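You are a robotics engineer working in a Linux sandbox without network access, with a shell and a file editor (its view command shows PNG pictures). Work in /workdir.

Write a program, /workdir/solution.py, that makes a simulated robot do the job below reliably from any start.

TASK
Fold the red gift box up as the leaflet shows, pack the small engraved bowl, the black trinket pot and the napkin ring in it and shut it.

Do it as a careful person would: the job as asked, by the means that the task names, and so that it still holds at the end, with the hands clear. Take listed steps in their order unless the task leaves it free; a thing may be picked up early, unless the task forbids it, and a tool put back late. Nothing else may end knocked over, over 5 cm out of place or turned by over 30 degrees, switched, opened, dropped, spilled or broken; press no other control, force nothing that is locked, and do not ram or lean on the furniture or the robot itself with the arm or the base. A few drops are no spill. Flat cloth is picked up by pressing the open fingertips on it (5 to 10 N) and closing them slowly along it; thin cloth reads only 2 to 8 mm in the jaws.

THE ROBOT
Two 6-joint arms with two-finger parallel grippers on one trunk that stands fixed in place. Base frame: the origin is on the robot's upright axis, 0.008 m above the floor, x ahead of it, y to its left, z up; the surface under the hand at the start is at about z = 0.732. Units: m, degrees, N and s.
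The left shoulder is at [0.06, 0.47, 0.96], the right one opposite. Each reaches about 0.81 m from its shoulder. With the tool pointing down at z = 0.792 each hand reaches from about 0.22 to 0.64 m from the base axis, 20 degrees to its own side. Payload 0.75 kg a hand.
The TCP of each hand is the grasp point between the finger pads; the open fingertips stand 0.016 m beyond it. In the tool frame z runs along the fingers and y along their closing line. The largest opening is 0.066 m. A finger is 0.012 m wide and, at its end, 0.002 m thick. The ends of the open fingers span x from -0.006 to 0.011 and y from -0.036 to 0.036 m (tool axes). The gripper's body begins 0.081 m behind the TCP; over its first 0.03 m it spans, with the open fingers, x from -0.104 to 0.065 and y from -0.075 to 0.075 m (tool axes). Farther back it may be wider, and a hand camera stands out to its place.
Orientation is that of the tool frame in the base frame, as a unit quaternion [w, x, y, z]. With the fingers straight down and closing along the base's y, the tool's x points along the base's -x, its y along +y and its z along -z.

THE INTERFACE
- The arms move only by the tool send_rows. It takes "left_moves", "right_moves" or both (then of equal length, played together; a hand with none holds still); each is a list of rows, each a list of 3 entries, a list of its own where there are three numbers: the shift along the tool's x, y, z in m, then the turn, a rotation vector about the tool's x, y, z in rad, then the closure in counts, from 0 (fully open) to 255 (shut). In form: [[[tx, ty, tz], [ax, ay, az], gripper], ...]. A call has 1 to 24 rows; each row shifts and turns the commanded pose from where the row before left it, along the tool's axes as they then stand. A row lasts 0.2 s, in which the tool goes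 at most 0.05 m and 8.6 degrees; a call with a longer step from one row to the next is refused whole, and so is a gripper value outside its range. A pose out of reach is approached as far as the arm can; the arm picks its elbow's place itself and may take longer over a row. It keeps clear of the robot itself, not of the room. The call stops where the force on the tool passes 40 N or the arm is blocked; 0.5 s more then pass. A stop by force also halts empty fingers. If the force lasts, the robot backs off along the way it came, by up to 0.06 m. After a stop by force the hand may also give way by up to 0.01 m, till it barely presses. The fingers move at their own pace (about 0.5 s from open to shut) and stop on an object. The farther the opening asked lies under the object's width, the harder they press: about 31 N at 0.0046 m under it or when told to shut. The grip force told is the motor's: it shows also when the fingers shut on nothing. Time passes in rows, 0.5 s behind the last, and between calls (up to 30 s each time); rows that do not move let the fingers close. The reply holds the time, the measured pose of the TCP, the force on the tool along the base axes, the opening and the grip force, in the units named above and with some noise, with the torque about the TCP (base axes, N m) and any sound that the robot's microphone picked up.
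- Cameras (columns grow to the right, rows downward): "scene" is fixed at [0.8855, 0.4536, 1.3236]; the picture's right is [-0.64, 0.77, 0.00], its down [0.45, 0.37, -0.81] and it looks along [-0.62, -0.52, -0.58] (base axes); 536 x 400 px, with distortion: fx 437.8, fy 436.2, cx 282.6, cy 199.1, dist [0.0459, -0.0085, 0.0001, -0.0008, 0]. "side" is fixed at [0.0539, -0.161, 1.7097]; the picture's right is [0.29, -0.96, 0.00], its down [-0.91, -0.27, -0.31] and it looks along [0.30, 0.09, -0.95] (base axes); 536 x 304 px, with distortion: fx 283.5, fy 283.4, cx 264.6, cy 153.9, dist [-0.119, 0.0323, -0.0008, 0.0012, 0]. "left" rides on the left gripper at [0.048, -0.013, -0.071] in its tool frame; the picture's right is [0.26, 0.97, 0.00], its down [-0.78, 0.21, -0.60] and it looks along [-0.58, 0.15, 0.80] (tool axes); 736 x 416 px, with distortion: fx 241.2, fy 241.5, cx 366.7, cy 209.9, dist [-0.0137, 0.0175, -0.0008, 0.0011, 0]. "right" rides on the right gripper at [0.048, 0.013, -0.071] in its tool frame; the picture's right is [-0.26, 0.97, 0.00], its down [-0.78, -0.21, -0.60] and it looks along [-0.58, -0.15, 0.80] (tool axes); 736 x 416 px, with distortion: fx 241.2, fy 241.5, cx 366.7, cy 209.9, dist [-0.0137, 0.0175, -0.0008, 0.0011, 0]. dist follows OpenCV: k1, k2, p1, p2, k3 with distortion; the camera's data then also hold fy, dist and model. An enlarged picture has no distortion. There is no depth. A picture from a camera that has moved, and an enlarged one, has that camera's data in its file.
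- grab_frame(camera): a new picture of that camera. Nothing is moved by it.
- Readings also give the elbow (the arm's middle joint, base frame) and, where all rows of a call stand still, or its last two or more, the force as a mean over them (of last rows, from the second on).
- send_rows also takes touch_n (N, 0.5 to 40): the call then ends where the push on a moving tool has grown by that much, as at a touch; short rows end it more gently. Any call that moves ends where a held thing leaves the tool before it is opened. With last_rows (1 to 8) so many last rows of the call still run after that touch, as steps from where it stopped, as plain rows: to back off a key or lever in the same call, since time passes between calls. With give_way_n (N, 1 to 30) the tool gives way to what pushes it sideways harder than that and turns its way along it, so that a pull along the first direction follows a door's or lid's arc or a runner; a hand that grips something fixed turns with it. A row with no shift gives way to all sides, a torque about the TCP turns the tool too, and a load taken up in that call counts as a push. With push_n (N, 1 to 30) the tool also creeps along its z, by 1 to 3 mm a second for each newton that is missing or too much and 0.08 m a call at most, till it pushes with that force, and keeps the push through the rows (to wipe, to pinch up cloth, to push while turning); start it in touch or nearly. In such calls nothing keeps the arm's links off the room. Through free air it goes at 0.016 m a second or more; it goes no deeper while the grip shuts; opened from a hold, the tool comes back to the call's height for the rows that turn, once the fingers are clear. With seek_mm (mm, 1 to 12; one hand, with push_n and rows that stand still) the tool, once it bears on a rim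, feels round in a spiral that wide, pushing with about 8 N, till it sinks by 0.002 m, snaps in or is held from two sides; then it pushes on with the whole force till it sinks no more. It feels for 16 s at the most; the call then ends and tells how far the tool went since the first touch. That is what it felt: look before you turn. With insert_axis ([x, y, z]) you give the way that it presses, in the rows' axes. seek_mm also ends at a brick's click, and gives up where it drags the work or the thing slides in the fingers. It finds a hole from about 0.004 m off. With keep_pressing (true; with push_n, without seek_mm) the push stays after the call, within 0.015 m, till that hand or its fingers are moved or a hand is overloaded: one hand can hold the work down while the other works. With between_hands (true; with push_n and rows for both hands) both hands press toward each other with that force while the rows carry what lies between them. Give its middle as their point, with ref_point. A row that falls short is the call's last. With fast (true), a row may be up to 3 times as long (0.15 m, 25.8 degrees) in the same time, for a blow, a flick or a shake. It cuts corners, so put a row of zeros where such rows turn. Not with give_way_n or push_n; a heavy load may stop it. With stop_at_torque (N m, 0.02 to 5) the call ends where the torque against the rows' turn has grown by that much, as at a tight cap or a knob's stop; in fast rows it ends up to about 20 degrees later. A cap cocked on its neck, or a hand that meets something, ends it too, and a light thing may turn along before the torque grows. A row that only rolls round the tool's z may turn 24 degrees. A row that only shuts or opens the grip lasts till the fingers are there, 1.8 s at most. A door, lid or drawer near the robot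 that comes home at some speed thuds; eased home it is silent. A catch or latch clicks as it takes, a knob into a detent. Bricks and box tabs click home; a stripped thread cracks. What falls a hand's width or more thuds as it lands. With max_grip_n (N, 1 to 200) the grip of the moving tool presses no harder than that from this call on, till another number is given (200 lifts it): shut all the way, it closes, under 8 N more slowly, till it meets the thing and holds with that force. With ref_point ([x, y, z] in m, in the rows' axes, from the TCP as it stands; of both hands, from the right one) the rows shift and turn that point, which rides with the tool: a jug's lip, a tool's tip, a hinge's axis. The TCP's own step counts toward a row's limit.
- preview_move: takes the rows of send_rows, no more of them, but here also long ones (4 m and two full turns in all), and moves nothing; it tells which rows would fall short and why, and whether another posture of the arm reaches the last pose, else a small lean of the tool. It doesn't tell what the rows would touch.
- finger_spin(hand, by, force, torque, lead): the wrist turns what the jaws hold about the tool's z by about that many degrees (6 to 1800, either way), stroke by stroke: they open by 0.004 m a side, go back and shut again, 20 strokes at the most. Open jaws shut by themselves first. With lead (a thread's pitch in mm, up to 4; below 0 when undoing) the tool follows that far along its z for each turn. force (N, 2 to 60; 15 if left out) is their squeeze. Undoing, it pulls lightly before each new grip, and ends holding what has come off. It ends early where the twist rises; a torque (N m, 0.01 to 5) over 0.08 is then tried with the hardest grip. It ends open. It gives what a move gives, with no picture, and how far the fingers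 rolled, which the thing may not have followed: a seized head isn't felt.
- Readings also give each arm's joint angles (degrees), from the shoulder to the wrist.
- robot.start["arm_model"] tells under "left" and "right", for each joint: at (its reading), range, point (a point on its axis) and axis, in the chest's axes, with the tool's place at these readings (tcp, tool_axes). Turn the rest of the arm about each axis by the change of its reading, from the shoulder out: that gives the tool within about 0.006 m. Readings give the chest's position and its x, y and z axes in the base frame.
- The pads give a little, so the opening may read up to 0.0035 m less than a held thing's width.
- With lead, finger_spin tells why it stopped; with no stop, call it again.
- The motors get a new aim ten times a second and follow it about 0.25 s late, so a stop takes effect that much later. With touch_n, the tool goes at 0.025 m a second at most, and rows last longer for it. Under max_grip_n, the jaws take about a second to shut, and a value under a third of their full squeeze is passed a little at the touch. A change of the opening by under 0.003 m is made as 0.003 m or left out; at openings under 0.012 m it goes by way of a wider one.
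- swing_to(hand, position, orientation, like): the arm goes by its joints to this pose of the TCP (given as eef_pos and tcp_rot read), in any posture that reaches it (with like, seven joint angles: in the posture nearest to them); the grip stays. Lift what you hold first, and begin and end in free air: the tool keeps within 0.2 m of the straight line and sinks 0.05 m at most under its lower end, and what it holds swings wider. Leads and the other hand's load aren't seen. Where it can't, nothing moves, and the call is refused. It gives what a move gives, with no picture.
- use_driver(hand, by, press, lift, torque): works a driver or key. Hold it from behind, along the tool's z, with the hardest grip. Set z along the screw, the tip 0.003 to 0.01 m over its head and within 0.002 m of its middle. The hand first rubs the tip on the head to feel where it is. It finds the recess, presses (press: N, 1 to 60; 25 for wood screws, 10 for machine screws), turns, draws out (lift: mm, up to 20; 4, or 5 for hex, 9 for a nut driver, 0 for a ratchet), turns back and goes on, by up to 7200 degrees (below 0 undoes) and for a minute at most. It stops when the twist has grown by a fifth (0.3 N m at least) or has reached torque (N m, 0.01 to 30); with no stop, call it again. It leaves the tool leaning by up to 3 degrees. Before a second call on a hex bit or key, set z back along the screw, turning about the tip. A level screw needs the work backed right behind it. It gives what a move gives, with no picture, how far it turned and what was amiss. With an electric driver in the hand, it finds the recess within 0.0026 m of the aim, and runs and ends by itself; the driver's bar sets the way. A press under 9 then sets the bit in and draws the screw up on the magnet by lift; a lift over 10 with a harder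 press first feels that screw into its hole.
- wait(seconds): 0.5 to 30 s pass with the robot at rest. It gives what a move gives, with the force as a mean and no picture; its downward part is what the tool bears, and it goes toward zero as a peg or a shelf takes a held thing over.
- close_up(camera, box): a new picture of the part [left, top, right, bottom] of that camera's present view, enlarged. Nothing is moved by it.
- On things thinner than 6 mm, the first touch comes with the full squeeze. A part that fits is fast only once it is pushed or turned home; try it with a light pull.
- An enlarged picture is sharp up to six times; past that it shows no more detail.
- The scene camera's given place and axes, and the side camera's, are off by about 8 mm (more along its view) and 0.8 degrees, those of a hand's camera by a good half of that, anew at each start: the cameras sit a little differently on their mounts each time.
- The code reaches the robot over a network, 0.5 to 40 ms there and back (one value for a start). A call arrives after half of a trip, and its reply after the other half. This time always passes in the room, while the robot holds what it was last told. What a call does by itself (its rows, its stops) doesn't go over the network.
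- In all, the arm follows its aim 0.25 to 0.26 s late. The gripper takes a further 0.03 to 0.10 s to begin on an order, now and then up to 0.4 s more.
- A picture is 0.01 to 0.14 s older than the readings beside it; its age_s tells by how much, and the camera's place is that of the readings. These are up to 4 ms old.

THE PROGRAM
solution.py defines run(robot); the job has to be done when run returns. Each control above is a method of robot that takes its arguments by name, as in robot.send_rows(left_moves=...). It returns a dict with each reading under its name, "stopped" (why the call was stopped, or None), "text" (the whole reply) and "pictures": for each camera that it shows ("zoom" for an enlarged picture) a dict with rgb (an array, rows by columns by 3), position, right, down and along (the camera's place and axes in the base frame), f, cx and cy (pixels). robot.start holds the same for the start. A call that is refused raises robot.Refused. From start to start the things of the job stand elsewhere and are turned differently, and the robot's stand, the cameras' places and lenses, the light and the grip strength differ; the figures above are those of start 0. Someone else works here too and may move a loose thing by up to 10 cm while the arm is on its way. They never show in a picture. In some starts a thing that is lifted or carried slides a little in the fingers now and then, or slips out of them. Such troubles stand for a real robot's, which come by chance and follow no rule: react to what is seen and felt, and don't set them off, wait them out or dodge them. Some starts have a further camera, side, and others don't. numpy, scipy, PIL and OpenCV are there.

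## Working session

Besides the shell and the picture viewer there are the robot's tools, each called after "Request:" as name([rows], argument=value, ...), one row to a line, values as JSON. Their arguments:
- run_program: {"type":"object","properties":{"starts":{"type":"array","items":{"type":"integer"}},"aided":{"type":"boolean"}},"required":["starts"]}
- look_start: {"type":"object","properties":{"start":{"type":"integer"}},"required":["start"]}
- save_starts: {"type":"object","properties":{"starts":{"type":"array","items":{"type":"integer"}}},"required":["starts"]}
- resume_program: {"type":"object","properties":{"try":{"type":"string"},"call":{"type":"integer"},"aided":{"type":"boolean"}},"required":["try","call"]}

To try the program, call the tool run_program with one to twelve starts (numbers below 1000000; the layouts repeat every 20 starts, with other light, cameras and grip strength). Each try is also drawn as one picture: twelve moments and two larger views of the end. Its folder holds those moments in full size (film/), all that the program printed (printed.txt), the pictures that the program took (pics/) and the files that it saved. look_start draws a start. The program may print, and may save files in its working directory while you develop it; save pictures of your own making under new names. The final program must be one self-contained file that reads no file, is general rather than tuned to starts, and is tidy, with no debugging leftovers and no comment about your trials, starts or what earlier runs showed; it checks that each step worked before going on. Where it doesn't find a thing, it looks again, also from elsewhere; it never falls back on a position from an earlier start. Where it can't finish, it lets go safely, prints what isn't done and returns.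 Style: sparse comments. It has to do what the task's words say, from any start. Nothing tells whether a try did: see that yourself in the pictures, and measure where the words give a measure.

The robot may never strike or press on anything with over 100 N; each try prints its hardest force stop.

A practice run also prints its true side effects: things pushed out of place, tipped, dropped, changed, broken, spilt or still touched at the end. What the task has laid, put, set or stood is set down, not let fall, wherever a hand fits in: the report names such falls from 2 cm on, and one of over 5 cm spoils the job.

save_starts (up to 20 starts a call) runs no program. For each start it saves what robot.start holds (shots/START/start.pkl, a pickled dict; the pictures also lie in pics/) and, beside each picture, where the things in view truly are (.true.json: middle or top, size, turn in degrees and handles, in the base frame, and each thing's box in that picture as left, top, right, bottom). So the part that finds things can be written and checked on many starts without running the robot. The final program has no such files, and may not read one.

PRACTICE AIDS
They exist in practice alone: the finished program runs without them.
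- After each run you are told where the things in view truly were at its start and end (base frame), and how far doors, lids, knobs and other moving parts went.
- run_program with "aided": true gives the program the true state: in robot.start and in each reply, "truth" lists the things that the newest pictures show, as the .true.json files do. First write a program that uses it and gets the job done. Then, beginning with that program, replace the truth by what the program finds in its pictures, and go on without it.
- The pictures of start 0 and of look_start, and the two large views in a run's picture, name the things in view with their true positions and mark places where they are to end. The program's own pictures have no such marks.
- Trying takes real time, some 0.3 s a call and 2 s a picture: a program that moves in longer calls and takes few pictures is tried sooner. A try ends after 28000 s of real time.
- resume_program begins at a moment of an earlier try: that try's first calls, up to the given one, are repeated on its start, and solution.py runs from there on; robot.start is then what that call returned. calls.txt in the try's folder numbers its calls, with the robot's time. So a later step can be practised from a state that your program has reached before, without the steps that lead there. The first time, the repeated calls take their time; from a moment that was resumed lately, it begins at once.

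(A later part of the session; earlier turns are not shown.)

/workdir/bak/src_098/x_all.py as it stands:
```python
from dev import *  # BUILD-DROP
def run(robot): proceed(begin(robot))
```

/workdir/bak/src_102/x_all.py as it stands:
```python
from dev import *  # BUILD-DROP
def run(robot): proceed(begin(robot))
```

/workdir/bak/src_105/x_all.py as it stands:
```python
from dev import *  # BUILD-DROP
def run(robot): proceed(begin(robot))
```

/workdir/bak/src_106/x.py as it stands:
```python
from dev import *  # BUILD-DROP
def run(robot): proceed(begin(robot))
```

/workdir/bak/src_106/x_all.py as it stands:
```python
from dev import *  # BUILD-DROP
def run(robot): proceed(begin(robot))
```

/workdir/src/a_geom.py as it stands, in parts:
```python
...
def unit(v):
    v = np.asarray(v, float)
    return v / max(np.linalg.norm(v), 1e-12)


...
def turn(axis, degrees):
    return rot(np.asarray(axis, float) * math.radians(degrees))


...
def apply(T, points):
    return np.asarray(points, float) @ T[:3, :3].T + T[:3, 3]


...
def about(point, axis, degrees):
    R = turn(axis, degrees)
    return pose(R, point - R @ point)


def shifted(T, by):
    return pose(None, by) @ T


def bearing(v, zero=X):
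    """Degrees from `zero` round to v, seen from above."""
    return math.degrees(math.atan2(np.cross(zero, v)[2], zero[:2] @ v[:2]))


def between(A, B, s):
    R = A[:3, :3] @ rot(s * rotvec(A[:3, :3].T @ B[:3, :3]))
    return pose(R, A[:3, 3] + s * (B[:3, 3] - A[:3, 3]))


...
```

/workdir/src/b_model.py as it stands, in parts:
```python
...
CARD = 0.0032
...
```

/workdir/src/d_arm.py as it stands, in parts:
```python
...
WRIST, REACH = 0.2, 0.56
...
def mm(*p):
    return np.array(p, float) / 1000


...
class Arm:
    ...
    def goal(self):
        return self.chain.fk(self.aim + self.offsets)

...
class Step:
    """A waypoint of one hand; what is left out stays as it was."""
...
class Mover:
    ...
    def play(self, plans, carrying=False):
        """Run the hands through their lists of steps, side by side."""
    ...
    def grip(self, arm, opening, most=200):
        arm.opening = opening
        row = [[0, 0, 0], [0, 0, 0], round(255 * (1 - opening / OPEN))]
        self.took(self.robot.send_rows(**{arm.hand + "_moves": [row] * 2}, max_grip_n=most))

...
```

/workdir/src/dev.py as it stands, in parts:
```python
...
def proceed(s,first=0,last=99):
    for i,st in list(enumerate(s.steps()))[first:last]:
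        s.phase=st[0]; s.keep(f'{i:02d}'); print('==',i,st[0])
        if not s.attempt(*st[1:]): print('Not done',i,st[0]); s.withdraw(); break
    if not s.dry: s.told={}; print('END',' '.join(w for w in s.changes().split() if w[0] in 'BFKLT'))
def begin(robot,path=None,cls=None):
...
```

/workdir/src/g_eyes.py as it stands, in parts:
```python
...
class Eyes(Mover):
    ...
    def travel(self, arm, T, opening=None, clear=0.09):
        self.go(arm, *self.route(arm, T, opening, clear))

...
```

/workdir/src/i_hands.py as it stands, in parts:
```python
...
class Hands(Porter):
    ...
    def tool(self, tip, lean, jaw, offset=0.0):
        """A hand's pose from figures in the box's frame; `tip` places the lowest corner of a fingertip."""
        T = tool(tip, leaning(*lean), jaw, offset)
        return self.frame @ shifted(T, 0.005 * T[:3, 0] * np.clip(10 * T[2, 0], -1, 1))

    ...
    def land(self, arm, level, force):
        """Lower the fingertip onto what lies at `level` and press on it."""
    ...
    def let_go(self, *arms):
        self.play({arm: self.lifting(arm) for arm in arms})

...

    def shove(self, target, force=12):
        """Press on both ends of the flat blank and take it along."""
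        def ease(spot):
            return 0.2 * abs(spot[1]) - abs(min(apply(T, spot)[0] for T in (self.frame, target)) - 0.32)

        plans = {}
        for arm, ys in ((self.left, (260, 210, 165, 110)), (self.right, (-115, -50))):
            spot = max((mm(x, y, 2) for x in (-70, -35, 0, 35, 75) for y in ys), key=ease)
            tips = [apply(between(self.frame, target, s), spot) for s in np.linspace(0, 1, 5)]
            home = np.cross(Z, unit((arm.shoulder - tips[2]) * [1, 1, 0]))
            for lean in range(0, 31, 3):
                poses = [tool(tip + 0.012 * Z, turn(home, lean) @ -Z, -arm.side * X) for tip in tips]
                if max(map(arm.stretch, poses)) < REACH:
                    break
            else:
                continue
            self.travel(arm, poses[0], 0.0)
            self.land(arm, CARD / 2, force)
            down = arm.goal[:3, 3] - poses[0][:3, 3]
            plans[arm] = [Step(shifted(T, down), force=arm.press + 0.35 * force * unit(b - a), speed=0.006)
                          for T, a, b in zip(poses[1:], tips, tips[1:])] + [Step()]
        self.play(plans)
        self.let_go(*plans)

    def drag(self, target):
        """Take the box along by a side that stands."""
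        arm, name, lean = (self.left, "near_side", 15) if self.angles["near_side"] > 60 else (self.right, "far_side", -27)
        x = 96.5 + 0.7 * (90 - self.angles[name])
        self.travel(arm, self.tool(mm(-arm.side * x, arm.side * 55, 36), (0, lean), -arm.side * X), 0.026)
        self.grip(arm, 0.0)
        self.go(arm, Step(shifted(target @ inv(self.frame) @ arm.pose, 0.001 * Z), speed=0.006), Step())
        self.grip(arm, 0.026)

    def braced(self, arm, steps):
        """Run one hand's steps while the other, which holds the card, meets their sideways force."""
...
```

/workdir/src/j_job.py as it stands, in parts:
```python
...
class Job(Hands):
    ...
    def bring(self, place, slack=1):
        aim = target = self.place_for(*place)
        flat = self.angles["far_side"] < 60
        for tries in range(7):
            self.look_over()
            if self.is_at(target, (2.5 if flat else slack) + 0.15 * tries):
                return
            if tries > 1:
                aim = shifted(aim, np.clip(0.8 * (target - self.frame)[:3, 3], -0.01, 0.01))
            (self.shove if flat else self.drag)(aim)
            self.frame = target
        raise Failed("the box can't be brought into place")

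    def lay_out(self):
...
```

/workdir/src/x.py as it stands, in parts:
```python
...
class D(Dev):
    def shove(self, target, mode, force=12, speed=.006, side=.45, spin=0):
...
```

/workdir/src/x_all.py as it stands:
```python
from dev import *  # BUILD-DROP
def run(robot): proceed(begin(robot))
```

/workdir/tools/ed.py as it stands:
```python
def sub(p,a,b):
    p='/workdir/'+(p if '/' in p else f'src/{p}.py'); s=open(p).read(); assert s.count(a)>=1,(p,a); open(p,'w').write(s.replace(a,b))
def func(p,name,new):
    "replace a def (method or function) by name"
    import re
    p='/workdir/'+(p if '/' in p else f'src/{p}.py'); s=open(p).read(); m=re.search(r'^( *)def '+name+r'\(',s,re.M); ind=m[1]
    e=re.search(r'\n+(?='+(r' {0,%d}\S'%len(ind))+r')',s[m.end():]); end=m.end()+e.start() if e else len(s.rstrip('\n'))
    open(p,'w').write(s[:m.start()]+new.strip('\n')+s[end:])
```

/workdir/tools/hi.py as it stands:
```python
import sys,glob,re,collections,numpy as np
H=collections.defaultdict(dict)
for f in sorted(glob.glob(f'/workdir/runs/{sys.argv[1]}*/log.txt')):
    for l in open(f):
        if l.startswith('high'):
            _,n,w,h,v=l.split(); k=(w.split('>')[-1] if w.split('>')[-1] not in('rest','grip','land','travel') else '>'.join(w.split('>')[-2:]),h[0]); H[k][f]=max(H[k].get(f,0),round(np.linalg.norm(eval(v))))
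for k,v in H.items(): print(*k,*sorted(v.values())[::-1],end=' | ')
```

```bash
cd /workdir && PYTHONPATH=tools python3 - <<'E'
from ed import *
func('i_hands','shove','''    def shove(self, target, force=12):
        """Press on both ends of the flat blank, take it along, and last turn it about the middle between the hands."""
        def ease(spot):
            return 0.2 * abs(spot[1]) - abs(min(apply(T, spot)[0] for T in (self.frame, target)) - 0.32)

        spots = {arm: max((mm(x, y, 2) for x in (-70, -35, 0, 35, 75) for y in ys), key=ease)
                 for arm, ys in ((self.left, (260, 210, 165, 110)), (self.right, (-115, -50)))}
        yaw = np.clip(bearing(self.frame[:3, 0], target[:3, 0]), -10, 10)
        askew = about(apply(target, sum(spots.values()) / 2), Z, yaw) @ target
        way = [between(self.frame, askew, s) for s in np.linspace(0, 1, 4)] + [target]
        plans = {}
        for arm, spot in spots.items():
            tips = [apply(T, spot) for T in way]
            home = np.cross(Z, unit((arm.shoulder - tips[2]) * [1, 1, 0]))
            for lean in range(0, 31, 3):
                poses = [tool(apply(T, spot + 0.012 * Z), turn(home, lean) @ -Z, -arm.side * T[:3, 0]) for T in way]
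                if max(map(arm.stretch, poses)) < REACH:
                    break
            else:
                continue
            self.travel(arm, poses[0], 0.0)
            self.land(arm, CARD / 2, force)
            down, plans[arm] = arm.goal[:3, 3] - poses[0][:3, 3], []
            for T, a, b in zip(poses[1:], tips, tips[1:]):
                plans[arm] += [Step(force=arm.press + 0.45 * force * unit(b - a)), Step(shifted(T, down), speed=0.006), Step()]
        self.play(plans)
        self.let_go(*plans)
        self.frame = between(self.frame, target, 0.85)
''')
sub('i_hands','''speed=0.006), Step())
        self.grip(arm, 0.026)
''','''speed=0.006), Step())
        self.grip(arm, 0.026)
        self.frame = target
''')
sub('j_job','''(aim)
            self.frame = target
''','''(aim)
''')
E
cp src/x_all.py src/x.py; cat tools/dry.py | head -80
```

```text
"dry run of solution.py against a perfect robot; prints clearances per call group"
import sys,json,glob,pickle,traceback; sys.path.insert(0,'/workdir/tools')
import numpy as np
from scipy.spatial import cKDTree
from scipy.spatial.transform import Rotation
G={'__name__':'__main__'}; exec(compile(open('/workdir/solution.py').read(),'solution.py','exec'),G)
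for k in 'pose apply inv turn X Y Z PANELS NAMES panel_poses inside Failed'.split(): globals()[k]=G[k]
def layout(n):
    d={}
    for f in sorted(glob.glob(f'/workdir/shots/{n}/pics/*.true.json')):
        for t in json.load(open(f))['things']: d.setdefault(t['name'],t)
    return d
def boxpts(x,y,z,st=8):
    g=np.stack(np.meshgrid(*[np.linspace(a,b,max(2,int((b-a)/st)+1)) for a,b in(x,y,z)],indexing='ij'),-1); m=np.ones(g.shape[:3],bool); m[1:-1,1:-1,1:-1]=0; return g[m]/1000
BODY=np.vstack([boxpts((-20,20),(-77,77),(-98,-66)),boxpts((-28,28),(-40,40),(-98,-66)),boxpts((-110,-60),(-23,23),(-135,-85)),boxpts((-60,-20),(-15,15),(-130,-110)),boxpts((38,65),(-23,23),(-90,-62)),boxpts((-30,30),(-30,30),(-220,-98))])
FING=np.array([[x,y,16-d] for d in np.r_[0:45:3,45:98:6] for e in[min(d,45)] for x in np.linspace(-2.5-.34*e,7.5+.2*e,4) for y in(.1*e,1.85+.445*e)])/1000
def fingers(w): f=FING+[0,w/2,0]; return np.vstack([f,f*[1,-1,1]])
def panelpts(k):
    o=PANELS[k][3]; lo,hi=o.min(0),o.max(0); g=np.stack(np.meshgrid(np.arange(lo[0],hi[0],.005),np.arange(lo[1],hi[1],.005)),-1).reshape(-1,2); g=g[inside(o,g)]
    e=np.vstack([np.linspace(a,b,int(np.linalg.norm(b-a)/.003)+2) for a,b in zip(o,np.roll(o,-1,0))]); g=np.vstack([g,e]); return np.c_[g,np.zeros(len(g))]
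PP={k:panelpts(k) for k in NAMES}
class Mock:
    class Refused(Exception): pass
    def __init__(m,n):
        m.start=pickle.load(open(f'/workdir/shots/{n}/start.pkl','rb')); m.lay=layout(n); m.start['truth']=list(m.lay.values()); m.log={}; m.dry=True; m.calls=0; m.rows=0
    def reply(m):
        r={'stopped':None,'text':'click','truth':[],'pictures':{}}
        for h,a in m.s.arms.items():
            T=a.chain.fk(a.aim); x,y,z,w=Rotation.from_matrix(T[:3,:3]).as_quat(); q=np.zeros(7); q[a.chain.real]=a.aim
            r.update({h+'_eef_pos':T[:3,3],h+'_tcp_rot':[w,x,y,z],h+'_joint angles':q,h+'_width':max(a.opening,getattr(a,'dry_width',0)),h+'_force':[0,0,0],h+'_grip_force':0})
        return r
    def send_rows(m,**k): m.rows+=max(len(v) for n,v in k.items() if n.endswith('moves')); return m.reply()
    def wait(m,**k): return m.reply()
    def swing_to(m,hand,like,**k):
        a=m.s.arms[hand]; a.aim=np.array(like)[a.chain.real]; return m.reply()
    def check(m):
        s=m.s; st=[f.name for f in traceback.extract_stack() if f.filename=='solution.py']; fr=[f for f in traceback.extract_stack() if f.filename=='solution.py']
        i=max(j for j,f in enumerate(fr) if f.name not in('lead_to','play','commands','go','braced','travel','land','park','let_go','<listcomp>','<dictcomp>'))
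        tag=(getattr(s,'phase',''),fr[i].name,fr[i+1].name if fr[i+1].name in('travel','park') else '')
        L=m.log.setdefault(tag,{}); P={}
        def rec(k,v): L[k]=min(L.get(k,9),v)
        ps=panel_poses(s.frame,s.angles); card=cKDTree(np.vstack([apply(ps[k],PP[k]) for k in NAMES]))
        for h,a in s.arms.items():
            T,pts,_=a.chain.links(a.aim); b=apply(T,BODY); f=apply(T,fingers(a.opening)); P[h]=np.vstack([b,f]); o=np.maximum(P[h]-[.165,9,.83],0)
            if hasattr(a,'cmd'): rec(h[0]+'cplate',np.linalg.norm(np.maximum(apply(a.cmd,BODY)-[.165,9,.83],0),axis=1).min())
            rec(h[0]+'plate',np.linalg.norm(o,axis=1).min()); rec(h[0]+'body',min(card.query(b)[0].min(),b[:,2].min()-s.frame[2,3])); rec(h[0]+'fing',card.query(f)[0].min())
            rec(h[0]+'reach',.59-max(np.linalg.norm(pts[4]-pts[1]),a.stretch(getattr(a,'cmd',T)))); rec(h[0]+'roll',(175-np.abs(a.aim[[3,5]]).max())/1000); rec(h[0]+'pitch',abs(a.aim[4])/1000)
            low=P[h][P[h][:,2]<s.frame[2,3]+.28]
            if hasattr(s,'leaflet') and len(low): rec(h[0]+'leaf',s.leaflet_gap(low))
        rec('hands',cKDTree(P['left']).query(P['right'])[0].min())
LEAF={0:(.596,.066,-7.7),1:(.662,.264,-11.9),2:(.558,.254,-7.7),3:(.632,.068,8.4),4:(.628,.322,8.4),5:(.606,.296,2.8),7:(.69,.212,2.1),8:(.628,.132,6.3),10:(.668,.086,4.9),11:(.684,.022,-8.4),12:(.53,.258,19.6),13:(.62,.138,16.8),14:(.734,.182,-4.9),15:(.604,.188,-9.1),16:(.692,.21,8.4),17:(.632,.094,6.3),18:(.562,.204,-18.2),19:(.556,.228,4.2)}
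EDGE={1:(.232,.35,-4.5),2:(.22,-.552,6.7),4:(.224,-.05,-3.1),5:(.234,-.092,7.4),7:(.242,.33,-1),14:(.242,.278,1.1),16:(.24,-.34,5.3),17:(.208,.32,-.3)}
def fake(m,n):
    F=G['trueframe'](m.start['truth']); z=F[2,3]-.0016; its=[[np.array([*m.lay[k]['centre'][:2],z+.022]),m.lay[k]['size'][0]/2-.001,k] for k in G['ITEMS'] if k in m.lay]
    class Sh:
        rgb=0
        def __init__(s,a): s.arm=a
        def lookup(s,im,P): return (np.array([[[100,50,20 if 'bowl' in min(its,key=lambda i:np.linalg.norm(i[0]-P[0,0]))[2] else 90]]]),)
    G['Dev'].shot=lambda s,a:Sh(a)
    G['fit_fingers']=lambda s:(np.zeros(6),0); G['find_box']=lambda *a:(F,1); G['calibrate']=lambda s,f:(f,[0]); G['contours']=lambda s,P,f:P[...,0]*0
    def line(s,xs,ys,h,l,most): x,y,a=(LEAF.get(n%20,(.66,.25,0)) if most>20 else EDGE.get(n%20,(.18,0,0))); return pose(turn(Z,a),[x,y,z])
    G['find_line']=line; G['find_rims']=lambda s,xs,ys,h,*a,**k_:[(1,c.copy(),r) for c,r,k in its if xs[0]<c[0]<xs[-1] and ys[0]<c[1]<ys[-1]]
    G['search_wall']=lambda s,f,a,n:{**a,**dict(zip(('back','lid'),m.s.lids.pop(0)))}
    P=G['Porter']
    if not hasattr(P,'pick0'): P.pick0,P.put0=P.pick,P.put
    def pick(s,c,*a):
        m.it=min(its,key=lambda i:np.linalg.norm(i[0]-c)); s.right.dry_width=.002 if 'bowl' in m.it[2] else 2*m.it[1]; r=P.pick0(s,c,*a); return r
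    def put(s,*a): P.put0(s,*a); s.right.dry_width=0; m.it[0]=a[2]+.022*Z
    P.pick,P.put=pick,put
def dry(n,show=True):
    m=Mock(n); fake(m,n); orig=G['Arm'].lead_to; cnt=[0]
    def hook(a,T,f):
        r=a.cmd=orig(a,T,f); cnt[0]+=1
        if show and (cnt[0]%3==0 or np.abs(f-getattr(a,'f0',0)).max()>2): m.check()
        a.f0=f
        return r
    G['Arm'].lead_to=hook
    try: G['run'](m)
    except Exception: print(n,traceback.format_exc()[-900:])
    G['Arm'].lead_to=orig
```

```bash
cd /workdir && cat b; nproc; cat > src/x.py <<'E'
from dev import *  # BUILD-DROP
def run(robot): proceed(begin(robot),0,3)
E
./b 'range(20)' | grep -i "shove\|^[0-9]\|Trouble\|Not done" | cut -c1-150 | paste -sd' ' | cut -c1-3000; rm -f log.txt
```

```text
#!/bin/sh
cd /workdir && python3 build.py a_geom b_model c_vision d_arm e_track f_find g_eyes h_items i_hands j_job dev x && python3 tools/dry.py "$@"
2
Trouble: the right arm can't reach [ 0.3 -0.1  0.8] Trouble: the right arm can't reach [ 0.3 -0.1  0.8] Trouble: the right arm can't reach [ 0.3 -0.1  0.8] Trouble: the right arm can't reach [ 0.3 -0.1  0.8] Trouble: the right arm can't reach [ 0.3 -0.1  0.8] Trouble: the right arm can't reach [ 0.3 -0.1  0.8] Trouble: the right arm can't reach [ 0.3 -0.1  0.8] Trouble: the right arm can't reach [ 0.3 -0.1  0.8] Not done 2 laying the box straight 0 rows 1009 1 laying the box straight shove travel : lfing=2 1 rows 965 2 laying the box straight shove travel : lfing=2 2 rows 965 3 laying the box straight shove travel : lfing=2 3 rows 877 4 laying the box straight shove travel : lfing=2 4 laying the box straight shove  : lcplate=31 4 rows 913 5 laying the box straight shove travel : lfing=2 5 rows 900 6 laying the box straight shove travel : lfing=2 6 rows 901 7 laying the box straight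 shove travel : lfing=2 7 rows 968 8 laying the box straight shove travel : lfing=2 8 laying the box straight shove  : lcplate=27 8 rows 876 9 laying the box straight shove travel : lfing=2 9 laying the box straight shove  : rcplate=21 9 rows 956 10 laying the box straight shove travel : lfing=2 10 rows 943 11 making room pick  : rcplate=23 11 laying the box straight shove travel : lfing=2 11 laying the box straight shove  : rcplate=23 11 rows 950 12 making room pick  : rcplate=31 12 making room put  : rpitch=15 12 laying the box straight shove travel : lfing=2 12 rows 878 13 laying the box straight shove travel : lfing=2 13 rows 880 14 laying the box straight shove travel : lfing=2 14 rows 976 15 laying the box straight shove travel : lfing=2 15 laying the box straight shove  : rcplate=24 15 rows 755 16 laying the box straight shove travel : lfing=2 16 rows 964 17 laying the box straight shove travel : lfing=2 17 rows 941 18 laying the box straight shove travel : lfing=2 18 rows 883 19 laying the box straight shove travel : lfing=2 19 rows 991
```

```bash
cd /workdir && PYTHONPATH=tools python3 - <<'E'
from ed import *
sub('i_hands','poses = [tool(apply(T, spot + 0.012 * Z), turn(home, lean) @ -Z, -arm.side * T[:3, 0]) for T in way]','poses = [tool(tip + 0.012 * Z, turn(home, lean) @ -Z, -arm.side * X) for tip in tips]')
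E
./b 'range(20)' | grep -v "rows\|lfing=2$" | cut -c1-150 | paste -sd'|' | cut -c1-3000; rm -f log.txt; cp src/x_all.py src/x.py; ./bb
```

```text
8 laying the box straight shove  : lcplate=30|9 laying the box straight shove  : rcplate=24|11 making room pick  : rcplate=23|11 laying the box straight shove  : rcplate=26|12 making room pick  : rcplate=31|12 making room put  : rpitch=15|15 laying the box straight shove  : rcplate=27
```

Request:
run_program(starts=[501,508,510,511,512,513], aided=true)

```text
start 501: the program ran to its end; ended at 1415 s after 676 calls; force stops 0; side effects: none; picture: runs/112_start501/film.png
truly, at the start (base frame, m): red gift box middle [0.401, 0.247, 0.734], turned -5.0 degrees; small engraved bowl middle [0.317, -0.11, 0.745], turned -143.0 degrees; red gift box inside top [0.401, 0.249, 0.736], turned -5.0 degrees; black trinket pot middle [0.453, -0.038, 0.745], turned 44.0 degrees; napkin ring middle [0.551, -0.142, 0.744], turned -174.0 degrees; red gift box inner wall middle [0.384, 0.075, 0.734], turned to -0.0 degrees (shut 90.0, open 0.0); red gift box back wall middle [0.411, 0.36, 0.734], turned to -0.0 degrees (shut 90.0, open 0.0); red gift box wall top middle [0.387, 0.105, 0.734], turned to -0.0 degrees (shut 90.0, open 0.0); red gift box right back ear middle [0.534, 0.347, 0.734], turned to 0.0 degrees (shut 90.0, open 0.0); red gift box lid middle [0.422, 0.467, 0.734], turned to 0.0 degrees (shut 90.0, open 0.0); red gift box front wall middle [0.39, 0.134, 0.734], turned to -0.0 degrees (shut 90.0, open 0.0); red gift box right side middle [0.523, 0.235, 0.734], turned to 0.0 degrees (shut 90.0, open 0.0); red gift box right lid wing middle [0.534, 0.46, 0.734], turned to 0.0 degrees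 (shut 90.0, open 0.0); red gift box left back ear middle [0.289, 0.371, 0.734], turned to 0.0 degrees (shut 90.0, open 0.0); red gift box left front ear middle [0.268, 0.147, 0.734], turned to -0.0 degrees (shut 90.0, open 0.0); red gift box left side middle [0.278, 0.259, 0.734], turned to 0.0 degrees (shut 90.0, open 0.0)
truly, at the end (base frame, m): red gift box middle [0.379, -0.101, 0.734], turned 1.0 degrees; small engraved bowl middle [0.378, -0.127, 0.748], turned -151.0 degrees; red gift box inside top [0.379, -0.099, 0.736], turned 1.0 degrees; black trinket pot middle [0.332, -0.072, 0.748], turned -1.0 degrees; napkin ring middle [0.427, -0.069, 0.747], turned -143.0 degrees; red gift box wall top middle [0.381, -0.185, 0.787], turned to 92.5 degrees (shut 90.0, open 0.0); red gift box left front ear middle [0.314, -0.186, 0.761], turned to 89.6 degrees (shut 90.0, open 0.0); red gift box front wall middle [0.381, -0.188, 0.761], turned to 89.5 degrees (shut 90.0, open 0.0); red gift box inner wall middle [0.381, -0.181, 0.761], turned to 86.7 degrees (shut 90.0, open 0.0); red gift box lid flap middle [0.381, -0.176, 0.762], turned to 86.5 degrees (shut 90.0, open 0.0); red gift box right front ear middle [0.448, -0.183, 0.761], turned to 89.6 degrees (shut 90.0, open 0.0); red gift box left side middle [0.283, -0.103, 0.761], turned to 89.6 degrees (shut 90.0, open 0.0); red gift box left lid wing middle [0.288, -0.099, 0.765], turned to 93.7 degrees (shut 90.0, open 0.0); red gift box lid middle [0.379, -0.094, 0.786], turned to 93.3 degrees (shut 90.0, open 0.0); red gift box right lid wing middle [0.47, -0.095, 0.765], turned to 91.8 degrees (shut 90.0, open 0.0); red gift box right side middle [0.476, -0.099, 0.761], turned to 89.6 degrees (shut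 90.0, open 0.0)
truly, parts that move: red gift box inner wall turns from 90 (shut) to 0 (open) degrees: -0 at the start, -0 to 109.7 on the way, 86.7 at the end; red gift box back wall turns from 90 (shut) to 0 (open) degrees: -0 at the start, -1 to 90.5 on the way, 87.7 at the end; red gift box wall top turns from 90 (shut) to 0 (open) degrees: -0 at the start, -2.5 to 103.6 on the way, 92.5 at the end; red gift box right back ear turns from 90 (shut) to 0 (open) degrees: 0 at the start, -23.9 to 157.4 on the way, 90.2 at the end; red gift box lid turns from 90 (shut) to 0 (open) degrees: 0 at the start, -0.9 to 93.3 on the way, 93.3 at the end; red gift box front wall turns from 90 (shut) to 0 (open) degrees: -0 at the start, -0 to 90.5 on the way, 89.5 at the end; red gift box right side turns from 90 (shut) to 0 (open) degrees: 0 at the start, 0 to 144.9 on the way, 89.6 at the end; red gift box right lid wing turns from 90 (shut) to 0 (open) degrees: 0 at the start, 0 to 156.3 on the way, 91.8 at the end
STOP 353 fold_front>roll_front row 1 (right hand): the held thing left the tool
END B=88 F=90 K=86 L=93 T=92

start 508: the program ran to its end; ended at 1389 s after 686 calls; force stops 0; side effects: none; picture: runs/112_start508/film.png
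truly, at the start (base frame, m): red gift box middle [0.409, 0.106, 0.747], turned 15.0 degrees; small engraved bowl middle [0.288, -0.184, 0.757], turned -111.0 degrees; red gift box inside top [0.409, 0.108, 0.748], turned 15.0 degrees; black trinket pot middle [0.497, -0.21, 0.756], turned 119.0 degrees; napkin ring middle [0.376, -0.235, 0.758], turned -27.0 degrees; red gift box left side middle [0.29, 0.075, 0.747], turned to 0.0 degrees (shut 90.0, open 0.0); red gift box left back ear middle [0.262, 0.184, 0.747], turned to 0.0 degrees (shut 90.0, open 0.0); red gift box back wall middle [0.381, 0.216, 0.747], turned to -0.0 degrees (shut 90.0, open 0.0); red gift box left front ear middle [0.319, -0.034, 0.747], turned to -0.0 degrees (shut 90.0, open 0.0); red gift box front wall middle [0.438, -0.003, 0.747], turned to -0.0 degrees (shut 90.0, open 0.0); red gift box inner wall middle [0.453, -0.061, 0.747], turned to -0.0 degrees (shut 90.0, open 0.0); red gift box wall top middle [0.445, -0.032, 0.747], turned to -0.0 degrees (shut 90.0, open 0.0); red gift box right side middle [0.529, 0.137, 0.747], turned to 0.0 degrees (shut 90.0, open 0.0); red gift box right back ear middle [0.5, 0.246, 0.747], turned to 0.0 degrees (shut 90.0, open 0.0); red gift box right front ear middle [0.557, 0.028, 0.747], turned to -0.0 degrees (shut 90.0, open 0.0); red gift box left lid wing middle [0.244, 0.295, 0.747], turned to 0.0 degrees (shut 90.0, open 0.0)
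truly, at the end (base frame, m): red gift box middle [0.385, -0.105, 0.747], turned -1.0 degrees; small engraved bowl middle [0.382, -0.133, 0.76], turned 158.0 degrees; red gift box inside top [0.385, -0.103, 0.748], turned -1.0 degrees; black trinket pot middle [0.339, -0.083, 0.759], turned 103.0 degrees; napkin ring middle [0.436, -0.081, 0.761], turned -57.0 degrees; red gift box wall top middle [0.383, -0.188, 0.8], turned to 93.2 degrees (shut 90.0, open 0.0); red gift box left front ear middle [0.316, -0.187, 0.773], turned to 89.6 degrees (shut 90.0, open 0.0); red gift box front wall middle [0.383, -0.192, 0.773], turned to 89.5 degrees (shut 90.0, open 0.0); red gift box lid flap middle [0.383, -0.18, 0.78], turned to 88.1 degrees (shut 90.0, open 0.0); red gift box inner wall middle [0.383, -0.185, 0.773], turned to 86.0 degrees (shut 90.0, open 0.0); red gift box right front ear middle [0.45, -0.19, 0.774], turned to 89.6 degrees (shut 90.0, open 0.0); red gift box left lid wing middle [0.294, -0.099, 0.781], turned to 93.0 degrees (shut 90.0, open 0.0); red gift box lid middle [0.385, -0.098, 0.801], turned to 91.4 degrees (shut 90.0, open 0.0); red gift box left side middle [0.289, -0.103, 0.773], turned to 89.8 degrees (shut 90.0, open 0.0); red gift box right lid wing middle [0.475, -0.104, 0.781], turned to 96.6 degrees (shut 90.0, open 0.0); red gift box right side middle [0.482, -0.107, 0.773], turned to 89.6 degrees (shut 90.0, open 0.0)
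truly, parts that move: red gift box left side turns from 90 (shut) to 0 (open) degrees: 0 at the start, 0 to 146.7 on the way, 89.8 at the end; red gift box left back ear turns from 90 (shut) to 0 (open) degrees: 0 at the start, -27.9 to 147.3 on the way, 89.5 at the end; red gift box back wall turns from 90 (shut) to 0 (open) degrees: -0 at the start, -0.4 to 90.5 on the way, 87.6 at the end; red gift box left front ear turns from 90 (shut) to 0 (open) degrees: -0 at the start, -27.9 to 146.4 on the way, 89.6 at the end; red gift box front wall turns from 90 (shut) to 0 (open) degrees: -0 at the start, -0 to 90.5 on the way, 89.5 at the end; red gift box inner wall turns from 90 (shut) to 0 (open) degrees: -0 at the start, -0 to 109.3 on the way, 86 at the end; red gift box wall top turns from 90 (shut) to 0 (open) degrees: -0 at the start, -2.6 to 100.8 on the way, 93.2 at the end; red gift box right side turns from 90 (shut) to 0 (open) degrees: 0 at the start, 0 to 146 on the way, 89.6 at the end
STOP 354 fold_front>roll_front row 1 (right hand): the held thing left the tool
END B=88 F=90 K=88 L=91 T=93

start 510: the program ran to its end; ended at 1396 s after 668 calls; force stops 0; side effects: none; picture: runs/112_start510/film.png
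truly, at the start (base frame, m): red gift box middle [0.343, 0.128, 0.745], turned 20.0 degrees; small engraved bowl middle [0.274, -0.149, 0.756], turned -125.0 degrees; red gift box inside top [0.342, 0.13, 0.746], turned 20.0 degrees; black trinket pot middle [0.416, -0.207, 0.755], turned 72.0 degrees; napkin ring middle [0.535, -0.049, 0.755], turned 116.0 degrees; red gift box left side middle [0.227, 0.086, 0.745], turned to 0.0 degrees (shut 90.0, open 0.0); red gift box front wall middle [0.381, 0.021, 0.745], turned to -0.0 degrees (shut 90.0, open 0.0); red gift box back wall middle [0.304, 0.234, 0.745], turned to -0.0 degrees (shut 90.0, open 0.0); red gift box wall top middle [0.391, -0.007, 0.745], turned to -0.0 degrees (shut 90.0, open 0.0); red gift box right side middle [0.459, 0.17, 0.745], turned to 0.0 degrees (shut 90.0, open 0.0); red gift box left front ear middle [0.265, -0.02, 0.745], turned to -0.0 degrees (shut 90.0, open 0.0); red gift box left back ear middle [0.189, 0.192, 0.745], turned to 0.0 degrees (shut 90.0, open 0.0); red gift box inner wall middle [0.401, -0.034, 0.745], turned to -0.0 degrees (shut 90.0, open 0.0); red gift box right front ear middle [0.497, 0.064, 0.745], turned to -0.0 degrees (shut 90.0, open 0.0); red gift box right back ear middle [0.42, 0.276, 0.745], turned to 0.0 degrees (shut 90.0, open 0.0); red gift box lid middle [0.267, 0.336, 0.745], turned to -0.0 degrees (shut 90.0, open 0.0)
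truly, at the end (base frame, m): red gift box middle [0.373, -0.104, 0.745], turned 0.0 degrees; small engraved bowl middle [0.369, -0.137, 0.759], turned -56.0 degrees; red gift box inside top [0.373, -0.102, 0.746], turned 0.0 degrees; black trinket pot middle [0.417, -0.073, 0.758], turned 86.0 degrees; napkin ring middle [0.323, -0.077, 0.758], turned -80.0 degrees; red gift box wall top middle [0.373, -0.187, 0.798], turned to 93.4 degrees (shut 90.0, open 0.0); red gift box left front ear middle [0.306, -0.187, 0.771], turned to 89.6 degrees (shut 90.0, open 0.0); red gift box front wall middle [0.373, -0.191, 0.771], turned to 89.5 degrees (shut 90.0, open 0.0); red gift box lid flap middle [0.373, -0.179, 0.777], turned to 87.6 degrees (shut 90.0, open 0.0); red gift box inner wall middle [0.373, -0.183, 0.771], turned to 85.8 degrees (shut 90.0, open 0.0); red gift box right front ear middle [0.44, -0.187, 0.771], turned to 89.6 degrees (shut 90.0, open 0.0); red gift box left lid wing middle [0.282, -0.1, 0.778], turned to 92.4 degrees (shut 90.0, open 0.0); red gift box lid middle [0.373, -0.097, 0.798], turned to 92.0 degrees (shut 90.0, open 0.0); red gift box left side middle [0.276, -0.104, 0.771], turned to 89.6 degrees (shut 90.0, open 0.0); red gift box right lid wing middle [0.463, -0.1, 0.778], turned to 93.9 degrees (shut 90.0, open 0.0); red gift box right side middle [0.469, -0.104, 0.771], turned to 89.6 degrees (shut 90.0, open 0.0)
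truly, parts that move: red gift box left side turns from 90 (shut) to 0 (open) degrees: 0 at the start, 0 to 146 on the way, 89.6 at the end; red gift box front wall turns from 90 (shut) to 0 (open) degrees: -0 at the start, -0.1 to 90.5 on the way, 89.5 at the end; red gift box back wall turns from 90 (shut) to 0 (open) degrees: -0 at the start, -0.9 to 90.5 on the way, 87.6 at the end; red gift box wall top turns from 90 (shut) to 0 (open) degrees: -0 at the start, -3.6 to 104.9 on the way, 93.4 at the end; red gift box right side turns from 90 (shut) to 0 (open) degrees: 0 at the start, 0 to 146.1 on the way, 89.6 at the end; red gift box left front ear turns from 90 (shut) to 0 (open) degrees: -0 at the start, -27.2 to 147.7 on the way, 89.6 at the end; red gift box left back ear turns from 90 (shut) to 0 (open) degrees: 0 at the start, -27.1 to 147.2 on the way, 89.5 at the end; red gift box inner wall turns from 90 (shut) to 0 (open) degrees: -0 at the start, -0 to 110.1 on the way, 85.8 at the end
END B=88 F=90 K=88 L=92 T=93

start 511: the program ran to its end; ended at 1380 s after 678 calls; force stops 0; side effects: none; picture: runs/112_start511/film.png
truly, at the start (base frame, m): red gift box middle [0.422, 0.003, 0.742], turned -14.0 degrees; small engraved bowl middle [0.322, -0.313, 0.752], turned -149.0 degrees; red gift box inside top [0.422, 0.005, 0.744], turned -14.0 degrees; black trinket pot middle [0.232, -0.185, 0.752], turned -84.0 degrees; napkin ring middle [0.5, -0.292, 0.753], turned -84.0 degrees; red gift box left side middle [0.303, 0.034, 0.742], turned to 0.0 degrees (shut 90.0, open 0.0); red gift box left front ear middle [0.275, -0.075, 0.742], turned to -0.0 degrees (shut 90.0, open 0.0); red gift box front wall middle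 [0.394, -0.106, 0.742], turned to -0.0 degrees (shut 90.0, open 0.0); red gift box left back ear middle [0.331, 0.143, 0.742], turned to 0.0 degrees (shut 90.0, open 0.0); red gift box wall top middle [0.387, -0.135, 0.742], turned to -0.0 degrees (shut 90.0, open 0.0); red gift box inner wall middle [0.379, -0.164, 0.742], turned to -0.0 degrees (shut 90.0, open 0.0); red gift box back wall middle [0.45, 0.113, 0.742], turned to -0.0 degrees (shut 90.0, open 0.0); red gift box right side middle [0.541, -0.027, 0.742], turned to 0.0 degrees (shut 90.0, open 0.0); red gift box right front ear middle [0.513, -0.136, 0.742], turned to -0.0 degrees (shut 90.0, open 0.0); red gift box left lid wing middle [0.368, 0.249, 0.742], turned to 0.0 degrees (shut 90.0, open 0.0); red gift box lid middle [0.477, 0.218, 0.742], turned to 0.0 degrees (shut 90.0, open 0.0)
truly, at the end (base frame, m): red gift box middle [0.382, -0.103, 0.742], turned -1.0 degrees; small engraved bowl middle [0.38, -0.133, 0.755], turned -170.0 degrees; red gift box inside top [0.382, -0.101, 0.744], turned -1.0 degrees; black trinket pot middle [0.436, -0.079, 0.755], turned -100.0 degrees; napkin ring middle [0.329, -0.076, 0.756], turned -129.0 degrees; red gift box wall top middle [0.381, -0.186, 0.795], turned to 93.0 degrees (shut 90.0, open 0.0); red gift box left front ear middle [0.313, -0.185, 0.769], turned to 89.6 degrees (shut 90.0, open 0.0); red gift box front wall middle [0.381, -0.19, 0.769], turned to 89.5 degrees (shut 90.0, open 0.0); red gift box inner wall middle [0.381, -0.183, 0.769], turned to 86.2 degrees (shut 90.0, open 0.0); red gift box lid flap middle [0.381, -0.178, 0.769], turned to 86.0 degrees (shut 90.0, open 0.0); red gift box right front ear middle [0.448, -0.188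, 0.769], turned to 89.6 degrees (shut 90.0, open 0.0); red gift box left side middle [0.286, -0.101, 0.769], turned to 89.9 degrees (shut 90.0, open 0.0); red gift box left lid wing middle [0.291, -0.097, 0.772], turned to 93.3 degrees (shut 90.0, open 0.0); red gift box lid middle [0.382, -0.096, 0.793], turned to 93.8 degrees (shut 90.0, open 0.0); red gift box right lid wing middle [0.473, -0.1, 0.772], turned to 94.4 degrees (shut 90.0, open 0.0); red gift box right side middle [0.479, -0.105, 0.769], turned to 89.6 degrees (shut 90.0, open 0.0)
truly, parts that move: red gift box left side turns from 90 (shut) to 0 (open) degrees: 0 at the start, 0 to 145.8 on the way, 89.9 at the end; red gift box left front ear turns from 90 (shut) to 0 (open) degrees: -0 at the start, -26.6 to 146.4 on the way, 89.6 at the end; red gift box front wall turns from 90 (shut) to 0 (open) degrees: -0 at the start, -0 to 90.5 on the way, 89.5 at the end; red gift box left back ear turns from 90 (shut) to 0 (open) degrees: 0 at the start, -26.6 to 145.8 on the way, 89.5 at the end; red gift box wall top turns from 90 (shut) to 0 (open) degrees: -0 at the start, -1.7 to 100.7 on the way, 93 at the end; red gift box inner wall turns from 90 (shut) to 0 (open) degrees: -0 at the start, -0 to 107.4 on the way, 86.2 at the end; red gift box back wall turns from 90 (shut) to 0 (open) degrees: -0 at the start, -0.8 to 90.5 on the way, 87.7 at the end; red gift box right side turns from 90 (shut) to 0 (open) degrees: 0 at the start, 0 to 144 on the way, 89.6 at the end
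STOP 350 fold_front>roll_front row 1 (right hand): the held thing left the tool
END B=88 F=90 K=86 L=94 T=93

start 512: the program ran to its end; ended at 1390 s after 671 calls; force stops 0; side effects: none; picture: runs/112_start512/film.png
truly, at the start (base frame, m): red gift box middle [0.377, -0.009, 0.747], turned 2.0 degrees; small engraved bowl middle [0.304, -0.256, 0.758], turned -94.0 degrees; red gift box inside top [0.377, -0.007, 0.749], turned 2.0 degrees; black trinket pot middle [0.556, -0.155, 0.758], turned 83.0 degrees; napkin ring middle [0.416, -0.265, 0.757], turned -2.0 degrees; red gift box inner wall middle [0.383, -0.181, 0.747], turned to -0.0 degrees (shut 90.0, open 0.0); red gift box wall top middle [0.382, -0.152, 0.747], turned to -0.0 degrees (shut 90.0, open 0.0); red gift box front wall middle [0.381, -0.122, 0.747], turned to -0.0 degrees (shut 90.0, open 0.0); red gift box left front ear middle [0.258, -0.125, 0.747], turned to -0.0 degrees (shut 90.0, open 0.0); red gift box left side middle [0.254, -0.013, 0.747], turned to 0.0 degrees (shut 90.0, open 0.0); red gift box right front ear middle [0.504, -0.117, 0.747], turned to -0.0 degrees (shut 90.0, open 0.0); red gift box left back ear middle [0.25, 0.1, 0.747], turned to 0.0 degrees (shut 90.0, open 0.0); red gift box back wall middle [0.373, 0.105, 0.747], turned to -0.0 degrees (shut 90.0, open 0.0); red gift box left lid wing middle [0.256, 0.212, 0.747], turned to 0.0 degrees (shut 90.0, open 0.0); red gift box right side middle [0.5, -0.004, 0.747], turned to 0.0 degrees (shut 90.0, open 0.0); red gift box lid middle [0.369, 0.213, 0.747], turned to 0.0 degrees (shut 90.0, open 0.0)
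truly, at the end (base frame, m): red gift box middle [0.387, -0.105, 0.747], turned -2.0 degrees; small engraved bowl middle [0.39, -0.143, 0.761], turned -23.0 degrees; red gift box inside top [0.387, -0.103, 0.749], turned -2.0 degrees; black trinket pot middle [0.438, -0.084, 0.761], turned 98.0 degrees; napkin ring middle [0.336, -0.078, 0.76], turned -48.0 degrees; red gift box wall top middle [0.385, -0.189, 0.8], turned to 93.7 degrees (shut 90.0, open 0.0); red gift box left front ear middle [0.318, -0.187, 0.774], turned to 89.6 degrees (shut 90.0, open 0.0); red gift box front wall middle [0.385, -0.192, 0.774], turned to 89.5 degrees (shut 90.0, open 0.0); red gift box inner wall middle [0.385, -0.185, 0.774], turned to 85.6 degrees (shut 90.0, open 0.0); red gift box lid flap middle [0.385, -0.18, 0.772], turned to 85.6 degrees (shut 90.0, open 0.0); red gift box right front ear middle [0.452, -0.19, 0.774], turned to 89.6 degrees (shut 90.0, open 0.0); red gift box left side middle [0.291, -0.102, 0.774], turned to 89.8 degrees (shut 90.0, open 0.0); red gift box left lid wing middle [0.296, -0.098, 0.777], turned to 93.3 degrees (shut 90.0, open 0.0); red gift box lid middle [0.387, -0.098, 0.797], turned to 94.2 degrees (shut 90.0, open 0.0); leaflet middle [0.618, 0.286, 0.878], turned -70.0 degrees; red gift box right lid wing middle [0.477, -0.103, 0.777], turned to 95.3 degrees (shut 90.0, open 0.0)
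truly, parts that move: red gift box inner wall turns from 90 (shut) to 0 (open) degrees: -0 at the start, -2.5 to 98.7 on the way, 85.6 at the end; red gift box wall top turns from 90 (shut) to 0 (open) degrees: -0 at the start, -0.2 to 104.2 on the way, 93.7 at the end; red gift box front wall turns from 90 (shut) to 0 (open) degrees: -0 at the start, -0 to 90.5 on the way, 89.5 at the end; red gift box left front ear turns from 90 (shut) to 0 (open) degrees: -0 at the start, -25.5 to 145.1 on the way, 89.6 at the end; red gift box left side turns from 90 (shut) to 0 (open) degrees: 0 at the start, 0 to 145.4 on the way, 89.8 at the end; red gift box right front ear turns from 90 (shut) to 0 (open) degrees: -0 at the start, -26.3 to 149.2 on the way, 89.6 at the end; red gift box left back ear turns from 90 (shut) to 0 (open) degrees: 0 at the start, -25.5 to 145.6 on the way, 89.5 at the end; red gift box back wall turns from 90 (shut) to 0 (open) degrees: -0 at the start, -1.7 to 90.5 on the way, 87.8 at the end
END B=88 F=90 K=86 L=94 T=94

start 513: the program ran to its end; ended at 1416 s after 699 calls; force stops 0; side effects: none; picture: runs/112_start513/film.png
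truly, at the start (base frame, m): red gift box middle [0.368, 0.084, 0.75], turned -2.0 degrees; small engraved bowl middle [0.269, -0.174, 0.76], turned -54.0 degrees; red gift box inside top [0.368, 0.085, 0.751], turned -2.0 degrees; black trinket pot middle [0.421, -0.197, 0.76], turned -34.0 degrees; napkin ring middle [0.528, -0.12, 0.76], turned 5.0 degrees; red gift box left side middle [0.245, 0.087, 0.75], turned to 0.0 degrees (shut 90.0, open 0.0); red gift box back wall middle [0.371, 0.197, 0.75], turned to -0.0 degrees (shut 90.0, open 0.0); red gift box front wall middle [0.365, -0.03, 0.75], turned to -0.0 degrees (shut 90.0, open 0.0); red gift box left back ear middle [0.248, 0.2, 0.75], turned to 0.0 degrees (shut 90.0, open 0.0); red gift box left front ear middle [0.242, -0.025, 0.75], turned to -0.0 degrees (shut 90.0, open 0.0); red gift box wall top middle [0.364, -0.06, 0.75], turned to -0.0 degrees (shut 90.0, open 0.0); red gift box right side middle [0.491, 0.08, 0.75], turned to 0.0 degrees (shut 90.0, open 0.0); red gift box inner wall middle [0.363, -0.089, 0.75], turned to -0.0 degrees (shut 90.0, open 0.0); red gift box right back ear middle [0.494, 0.193, 0.75], turned to 0.0 degrees (shut 90.0, open 0.0); red gift box right front ear middle [0.488, -0.032, 0.75], turned to -0.0 degrees (shut 90.0, open 0.0); red gift box lid middle [0.374, 0.305, 0.75], turned to 0.0 degrees (shut 90.0, open 0.0)
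truly, at the end (base frame, m): red gift box middle [0.388, -0.093, 0.75], turned 1.0 degrees; small engraved bowl middle [0.393, -0.124, 0.763], turned 14.0 degrees; red gift box inside top [0.388, -0.092, 0.751], turned 1.0 degrees; black trinket pot middle [0.441, -0.068, 0.763], turned -84.0 degrees; napkin ring middle [0.34, -0.066, 0.763], turned -55.0 degrees; red gift box wall top middle [0.39, -0.177, 0.803], turned to 92.4 degrees (shut 90.0, open 0.0); red gift box left front ear middle [0.323, -0.178, 0.776], turned to 89.6 degrees (shut 90.0, open 0.0); red gift box front wall middle [0.39, -0.18, 0.776], turned to 89.5 degrees (shut 90.0, open 0.0); red gift box inner wall middle [0.39, -0.173, 0.776], turned to 86.8 degrees (shut 90.0, open 0.0); red gift box lid flap middle [0.39, -0.169, 0.78], turned to 87.1 degrees (shut 90.0, open 0.0); red gift box right front ear middle [0.457, -0.175, 0.776], turned to 89.6 degrees (shut 90.0, open 0.0); red gift box left lid wing middle [0.298, -0.092, 0.782], turned to 93.8 degrees (shut 90.0, open 0.0); red gift box left side middle [0.292, -0.095, 0.776], turned to 89.9 degrees (shut 90.0, open 0.0); red gift box lid middle [0.388, -0.086, 0.802], turned to 92.6 degrees (shut 90.0, open 0.0); red gift box right lid wing middle [0.479, -0.088, 0.782], turned to 93.7 degrees (shut 90.0, open 0.0); red gift box right side middle [0.485, -0.091, 0.776], turned to 89.6 degrees (shut 90.0, open 0.0)
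truly, parts that move: red gift box left side turns from 90 (shut) to 0 (open) degrees: 0 at the start, 0 to 147.2 on the way, 89.9 at the end; red gift box back wall turns from 90 (shut) to 0 (open) degrees: -0 at the start, -1.3 to 90.5 on the way, 87.6 at the end; red gift box front wall turns from 90 (shut) to 0 (open) degrees: -0 at the start, -0 to 90.5 on the way, 89.5 at the end; red gift box left back ear turns from 90 (shut) to 0 (open) degrees: 0 at the start, -29.4 to 153.9 on the way, 89.5 at the end; red gift box left front ear turns from 90 (shut) to 0 (open) degrees: -0 at the start, -29.5 to 146.9 on the way, 89.6 at the end; red gift box wall top turns from 90 (shut) to 0 (open) degrees: -0 at the start, -2 to 99.6 on the way, 92.4 at the end; red gift box right side turns from 90 (shut) to 0 (open) degrees: 0 at the start, 0 to 144.1 on the way, 89.6 at the end; red gift box inner wall turns from 90 (shut) to 0 (open) degrees: -0 at the start, -0 to 106 on the way, 86.8 at the end
STOP 343 fold_front>roll_front row 1 (right hand): the held thing left the tool
Trouble: a thing isn't where it was
END B=88 F=90 K=87 L=93 T=92
```

```bash
cd /workdir && cp -r src bak/src_112; for f in runs/112_start*/log.txt; do echo -n "$(dirname $f | cut -c6-) "; sed -n '/== 2/,/== 3/p' $f | grep -o "box=[^ ]*" | sed 's/box=//; s/,7[0-9][0-9]//' | paste -sd' '; done; python3 tools/hi.py 112; echo; sed -n '/== 7/,/== 8/p' runs/112_start501/log.txt | tail -22 | cut -c1-190; grep -B4 -A1 Trouble runs/112_start513/log.txt | cut -c1-150; sed -n 375,412p runs/107_start501/calls.txt | awk '{printf "%s:%s:%s ",$1,$2,substr($4,1,4)}'
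```

```text
112_start501 401,247y-5 368,107y3 348,63y2
112_start508 409,106y15 368,65y7 350,56y2
112_start510 343,128y20 345,67y3
112_start511 422,3y-14 351,55y-4 337,60y-1
112_start512 377,-9y2 350,50y0
112_start513 368,84y-2 339,65y1
shove l 34 34 | lift_flap r 37 36 34 34 33 | lift_flap l 35 34 33 33 | seat_tabs l 35 34 34 | seat_tabs>grip l 33 | view r 33 | rest>rest l 34 | rest>rest r 33 | crease_back r 34 | crease_back>grip r 35 | 
== 7 the front wall
271 see 0.94 371,-4,733y-0 F-0 T1 I4 | 
275 see 0.88 371,-4,733y-0 I4 | 
283 see 0.90 384,-7,733y1 I4 | box=381,-8,734y1 nS=87
289 see 0.93 384,-7,733y0 F-0 T1 I4 | 
lifted inner 20
306 see 0.93 385,-5,733y2 F2 T2 I7 | I=14 box=382,-6,734y2
315 see 0.93 385,-5,733y2 F38 T3 I17 | F=38 I=20 T=1
328 see 0.93 385,-5,733y2 F18 T57 I17 | F=16 I=15 T=60 box=382,-5,734y2 fFE=88
341 see 0.91 385,-4,733y1 F18 T57 I16 | F=17 box=381,-5,734y2 fS=86
STOP 353 fold_front>roll_front row 1 (right hand): the held thing left the tool
357 rolled r[21,-76,23] e[1,2,7] F[1,0,-15][-1,0,6] w28 | F=90 I=51 T=98 fFE=90 fS=90 nFE=90 nS=90
360 rocked r[23,-82,27] e[0,0,0] F[0,-1,-3][6,8,-9] w8 | B=1 I=110 T=70 box=383,-4,735y3t1 fS=88 nS=88
SOUND heard: click, click
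370 rest l[-74,-77,56] e[-1,4,-1] F[1,-2,-25][6,-16,26] w0 r[23,-80,32] e[-1,1,6] F[0,-1,-3][4,7,-6] w9 | I=91 T=90 box=386,-2,741y2t4 fS=89 nS=89 nW=1
374 rest l[-75,-76,56] e[-2,4,-1] F[1,-3,-30][3,-11,29] w0 r[22,-80,32] e[-1,1,5] F[1,-1,-2][1,6,-7] w9 | I=88 T=92 box=386,-2,740y1t4 fS=90 nS=90
385 see 0.71 387,3,733y0 F90 T90 I90 nFE83 fFE85 | B=0 I=87 box=382,1,734y1
KEEP 08 385
== 8 squaring the back ears
605 see 0.85 392,-100,749y-0 B38 L4 | ring=340,-69,763
rims 2 0.80@344,-72r18 0.20@476,-161r24
rims 1 0.70@422,-370r26
rims 1 0.27@412,-325r24
Trouble: a thing isn't where it was
616 see 0.84 392,-100,749y-0 B38 L4 | pot=416,-312,760
375:764.2:send 376:765.9:send 377:767.6:send 378:769.2:send 379:770.6:send 380:772.0:send 381:772.8:send 382:773.7:send 383:774.6:send 384:775.5:send 385:776.6:send 386:781.4:send 387:782.1:send 388:783.5:send 389:786.6:send 390:788.6:send 391:790.3:send 392:791.2:send 393:792.0:send 394:792.7:send 395:793.5:send 396:794.2:send 397:799.7:wait 398:800.7:send 399:802.1:send 400:802.8:send 401:808.4:wait 402:809.1:send 403:811.3:send 404:814.5:send 405:815.2:swin 406:815.3:grab 407:820.7:send 408:822.4:send 409:823.2:swin 410:823.2:grab 411:828.4:send 412:828.4:grab 
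```

```bash
cd /workdir && ls runs/107_start501/pics | grep png | sed 's/.png//; s/_left/l/; s/_right/r/' | paste -sd' ' | cut -c1-1500
```

```text
000l 000r 000_scene 000_side 006l 009l 011l 014l 018l 024r 026r 028r 031r 034r 036r 039r 041r 043r 046r 048r 050r 053r 055r 058r 070r 072r 085r 087r 099r 101r 103r 105r 108r 110r 112r 116r 118l 126r 129l 133l 136l 138l 142r 144r 146r 148r 151l 160r 162l 167l 169l 171l 174l 176l 178l 183r 185r 187r 189r 191r 194r 196r 198l 200l 203l 217l 221l 229l 232r 235l 241r 243l 250r 252l 254l 257l 273l 278l 286l 289r 291l 297r 299l 304l 315l 318r 320l 324r 335r 338r 341r 343r 345l 351r 353l 357r 359r 375r 377r 385r 387r 399r 401r 413r 415r 455l 459r 461r 463r 465l 471r 474l 478l 480l 483r 485l 491r 493l 495l 498l 511l 515l 522l 525r 528l 534r 536l 538l 541l 554l 558l 566l 569r 571l 573l 576l 589l 593l 601l 604r 606l 613r 615l 621l 623l 638l 640l 654l 656l 662r 664r 666r 668r 670r 672r 674r 676r 678r 680r 682r 693r 695r 698r 701r 712r 714r 717r 719r 731r 733r 739l 741l 763l 765l
```

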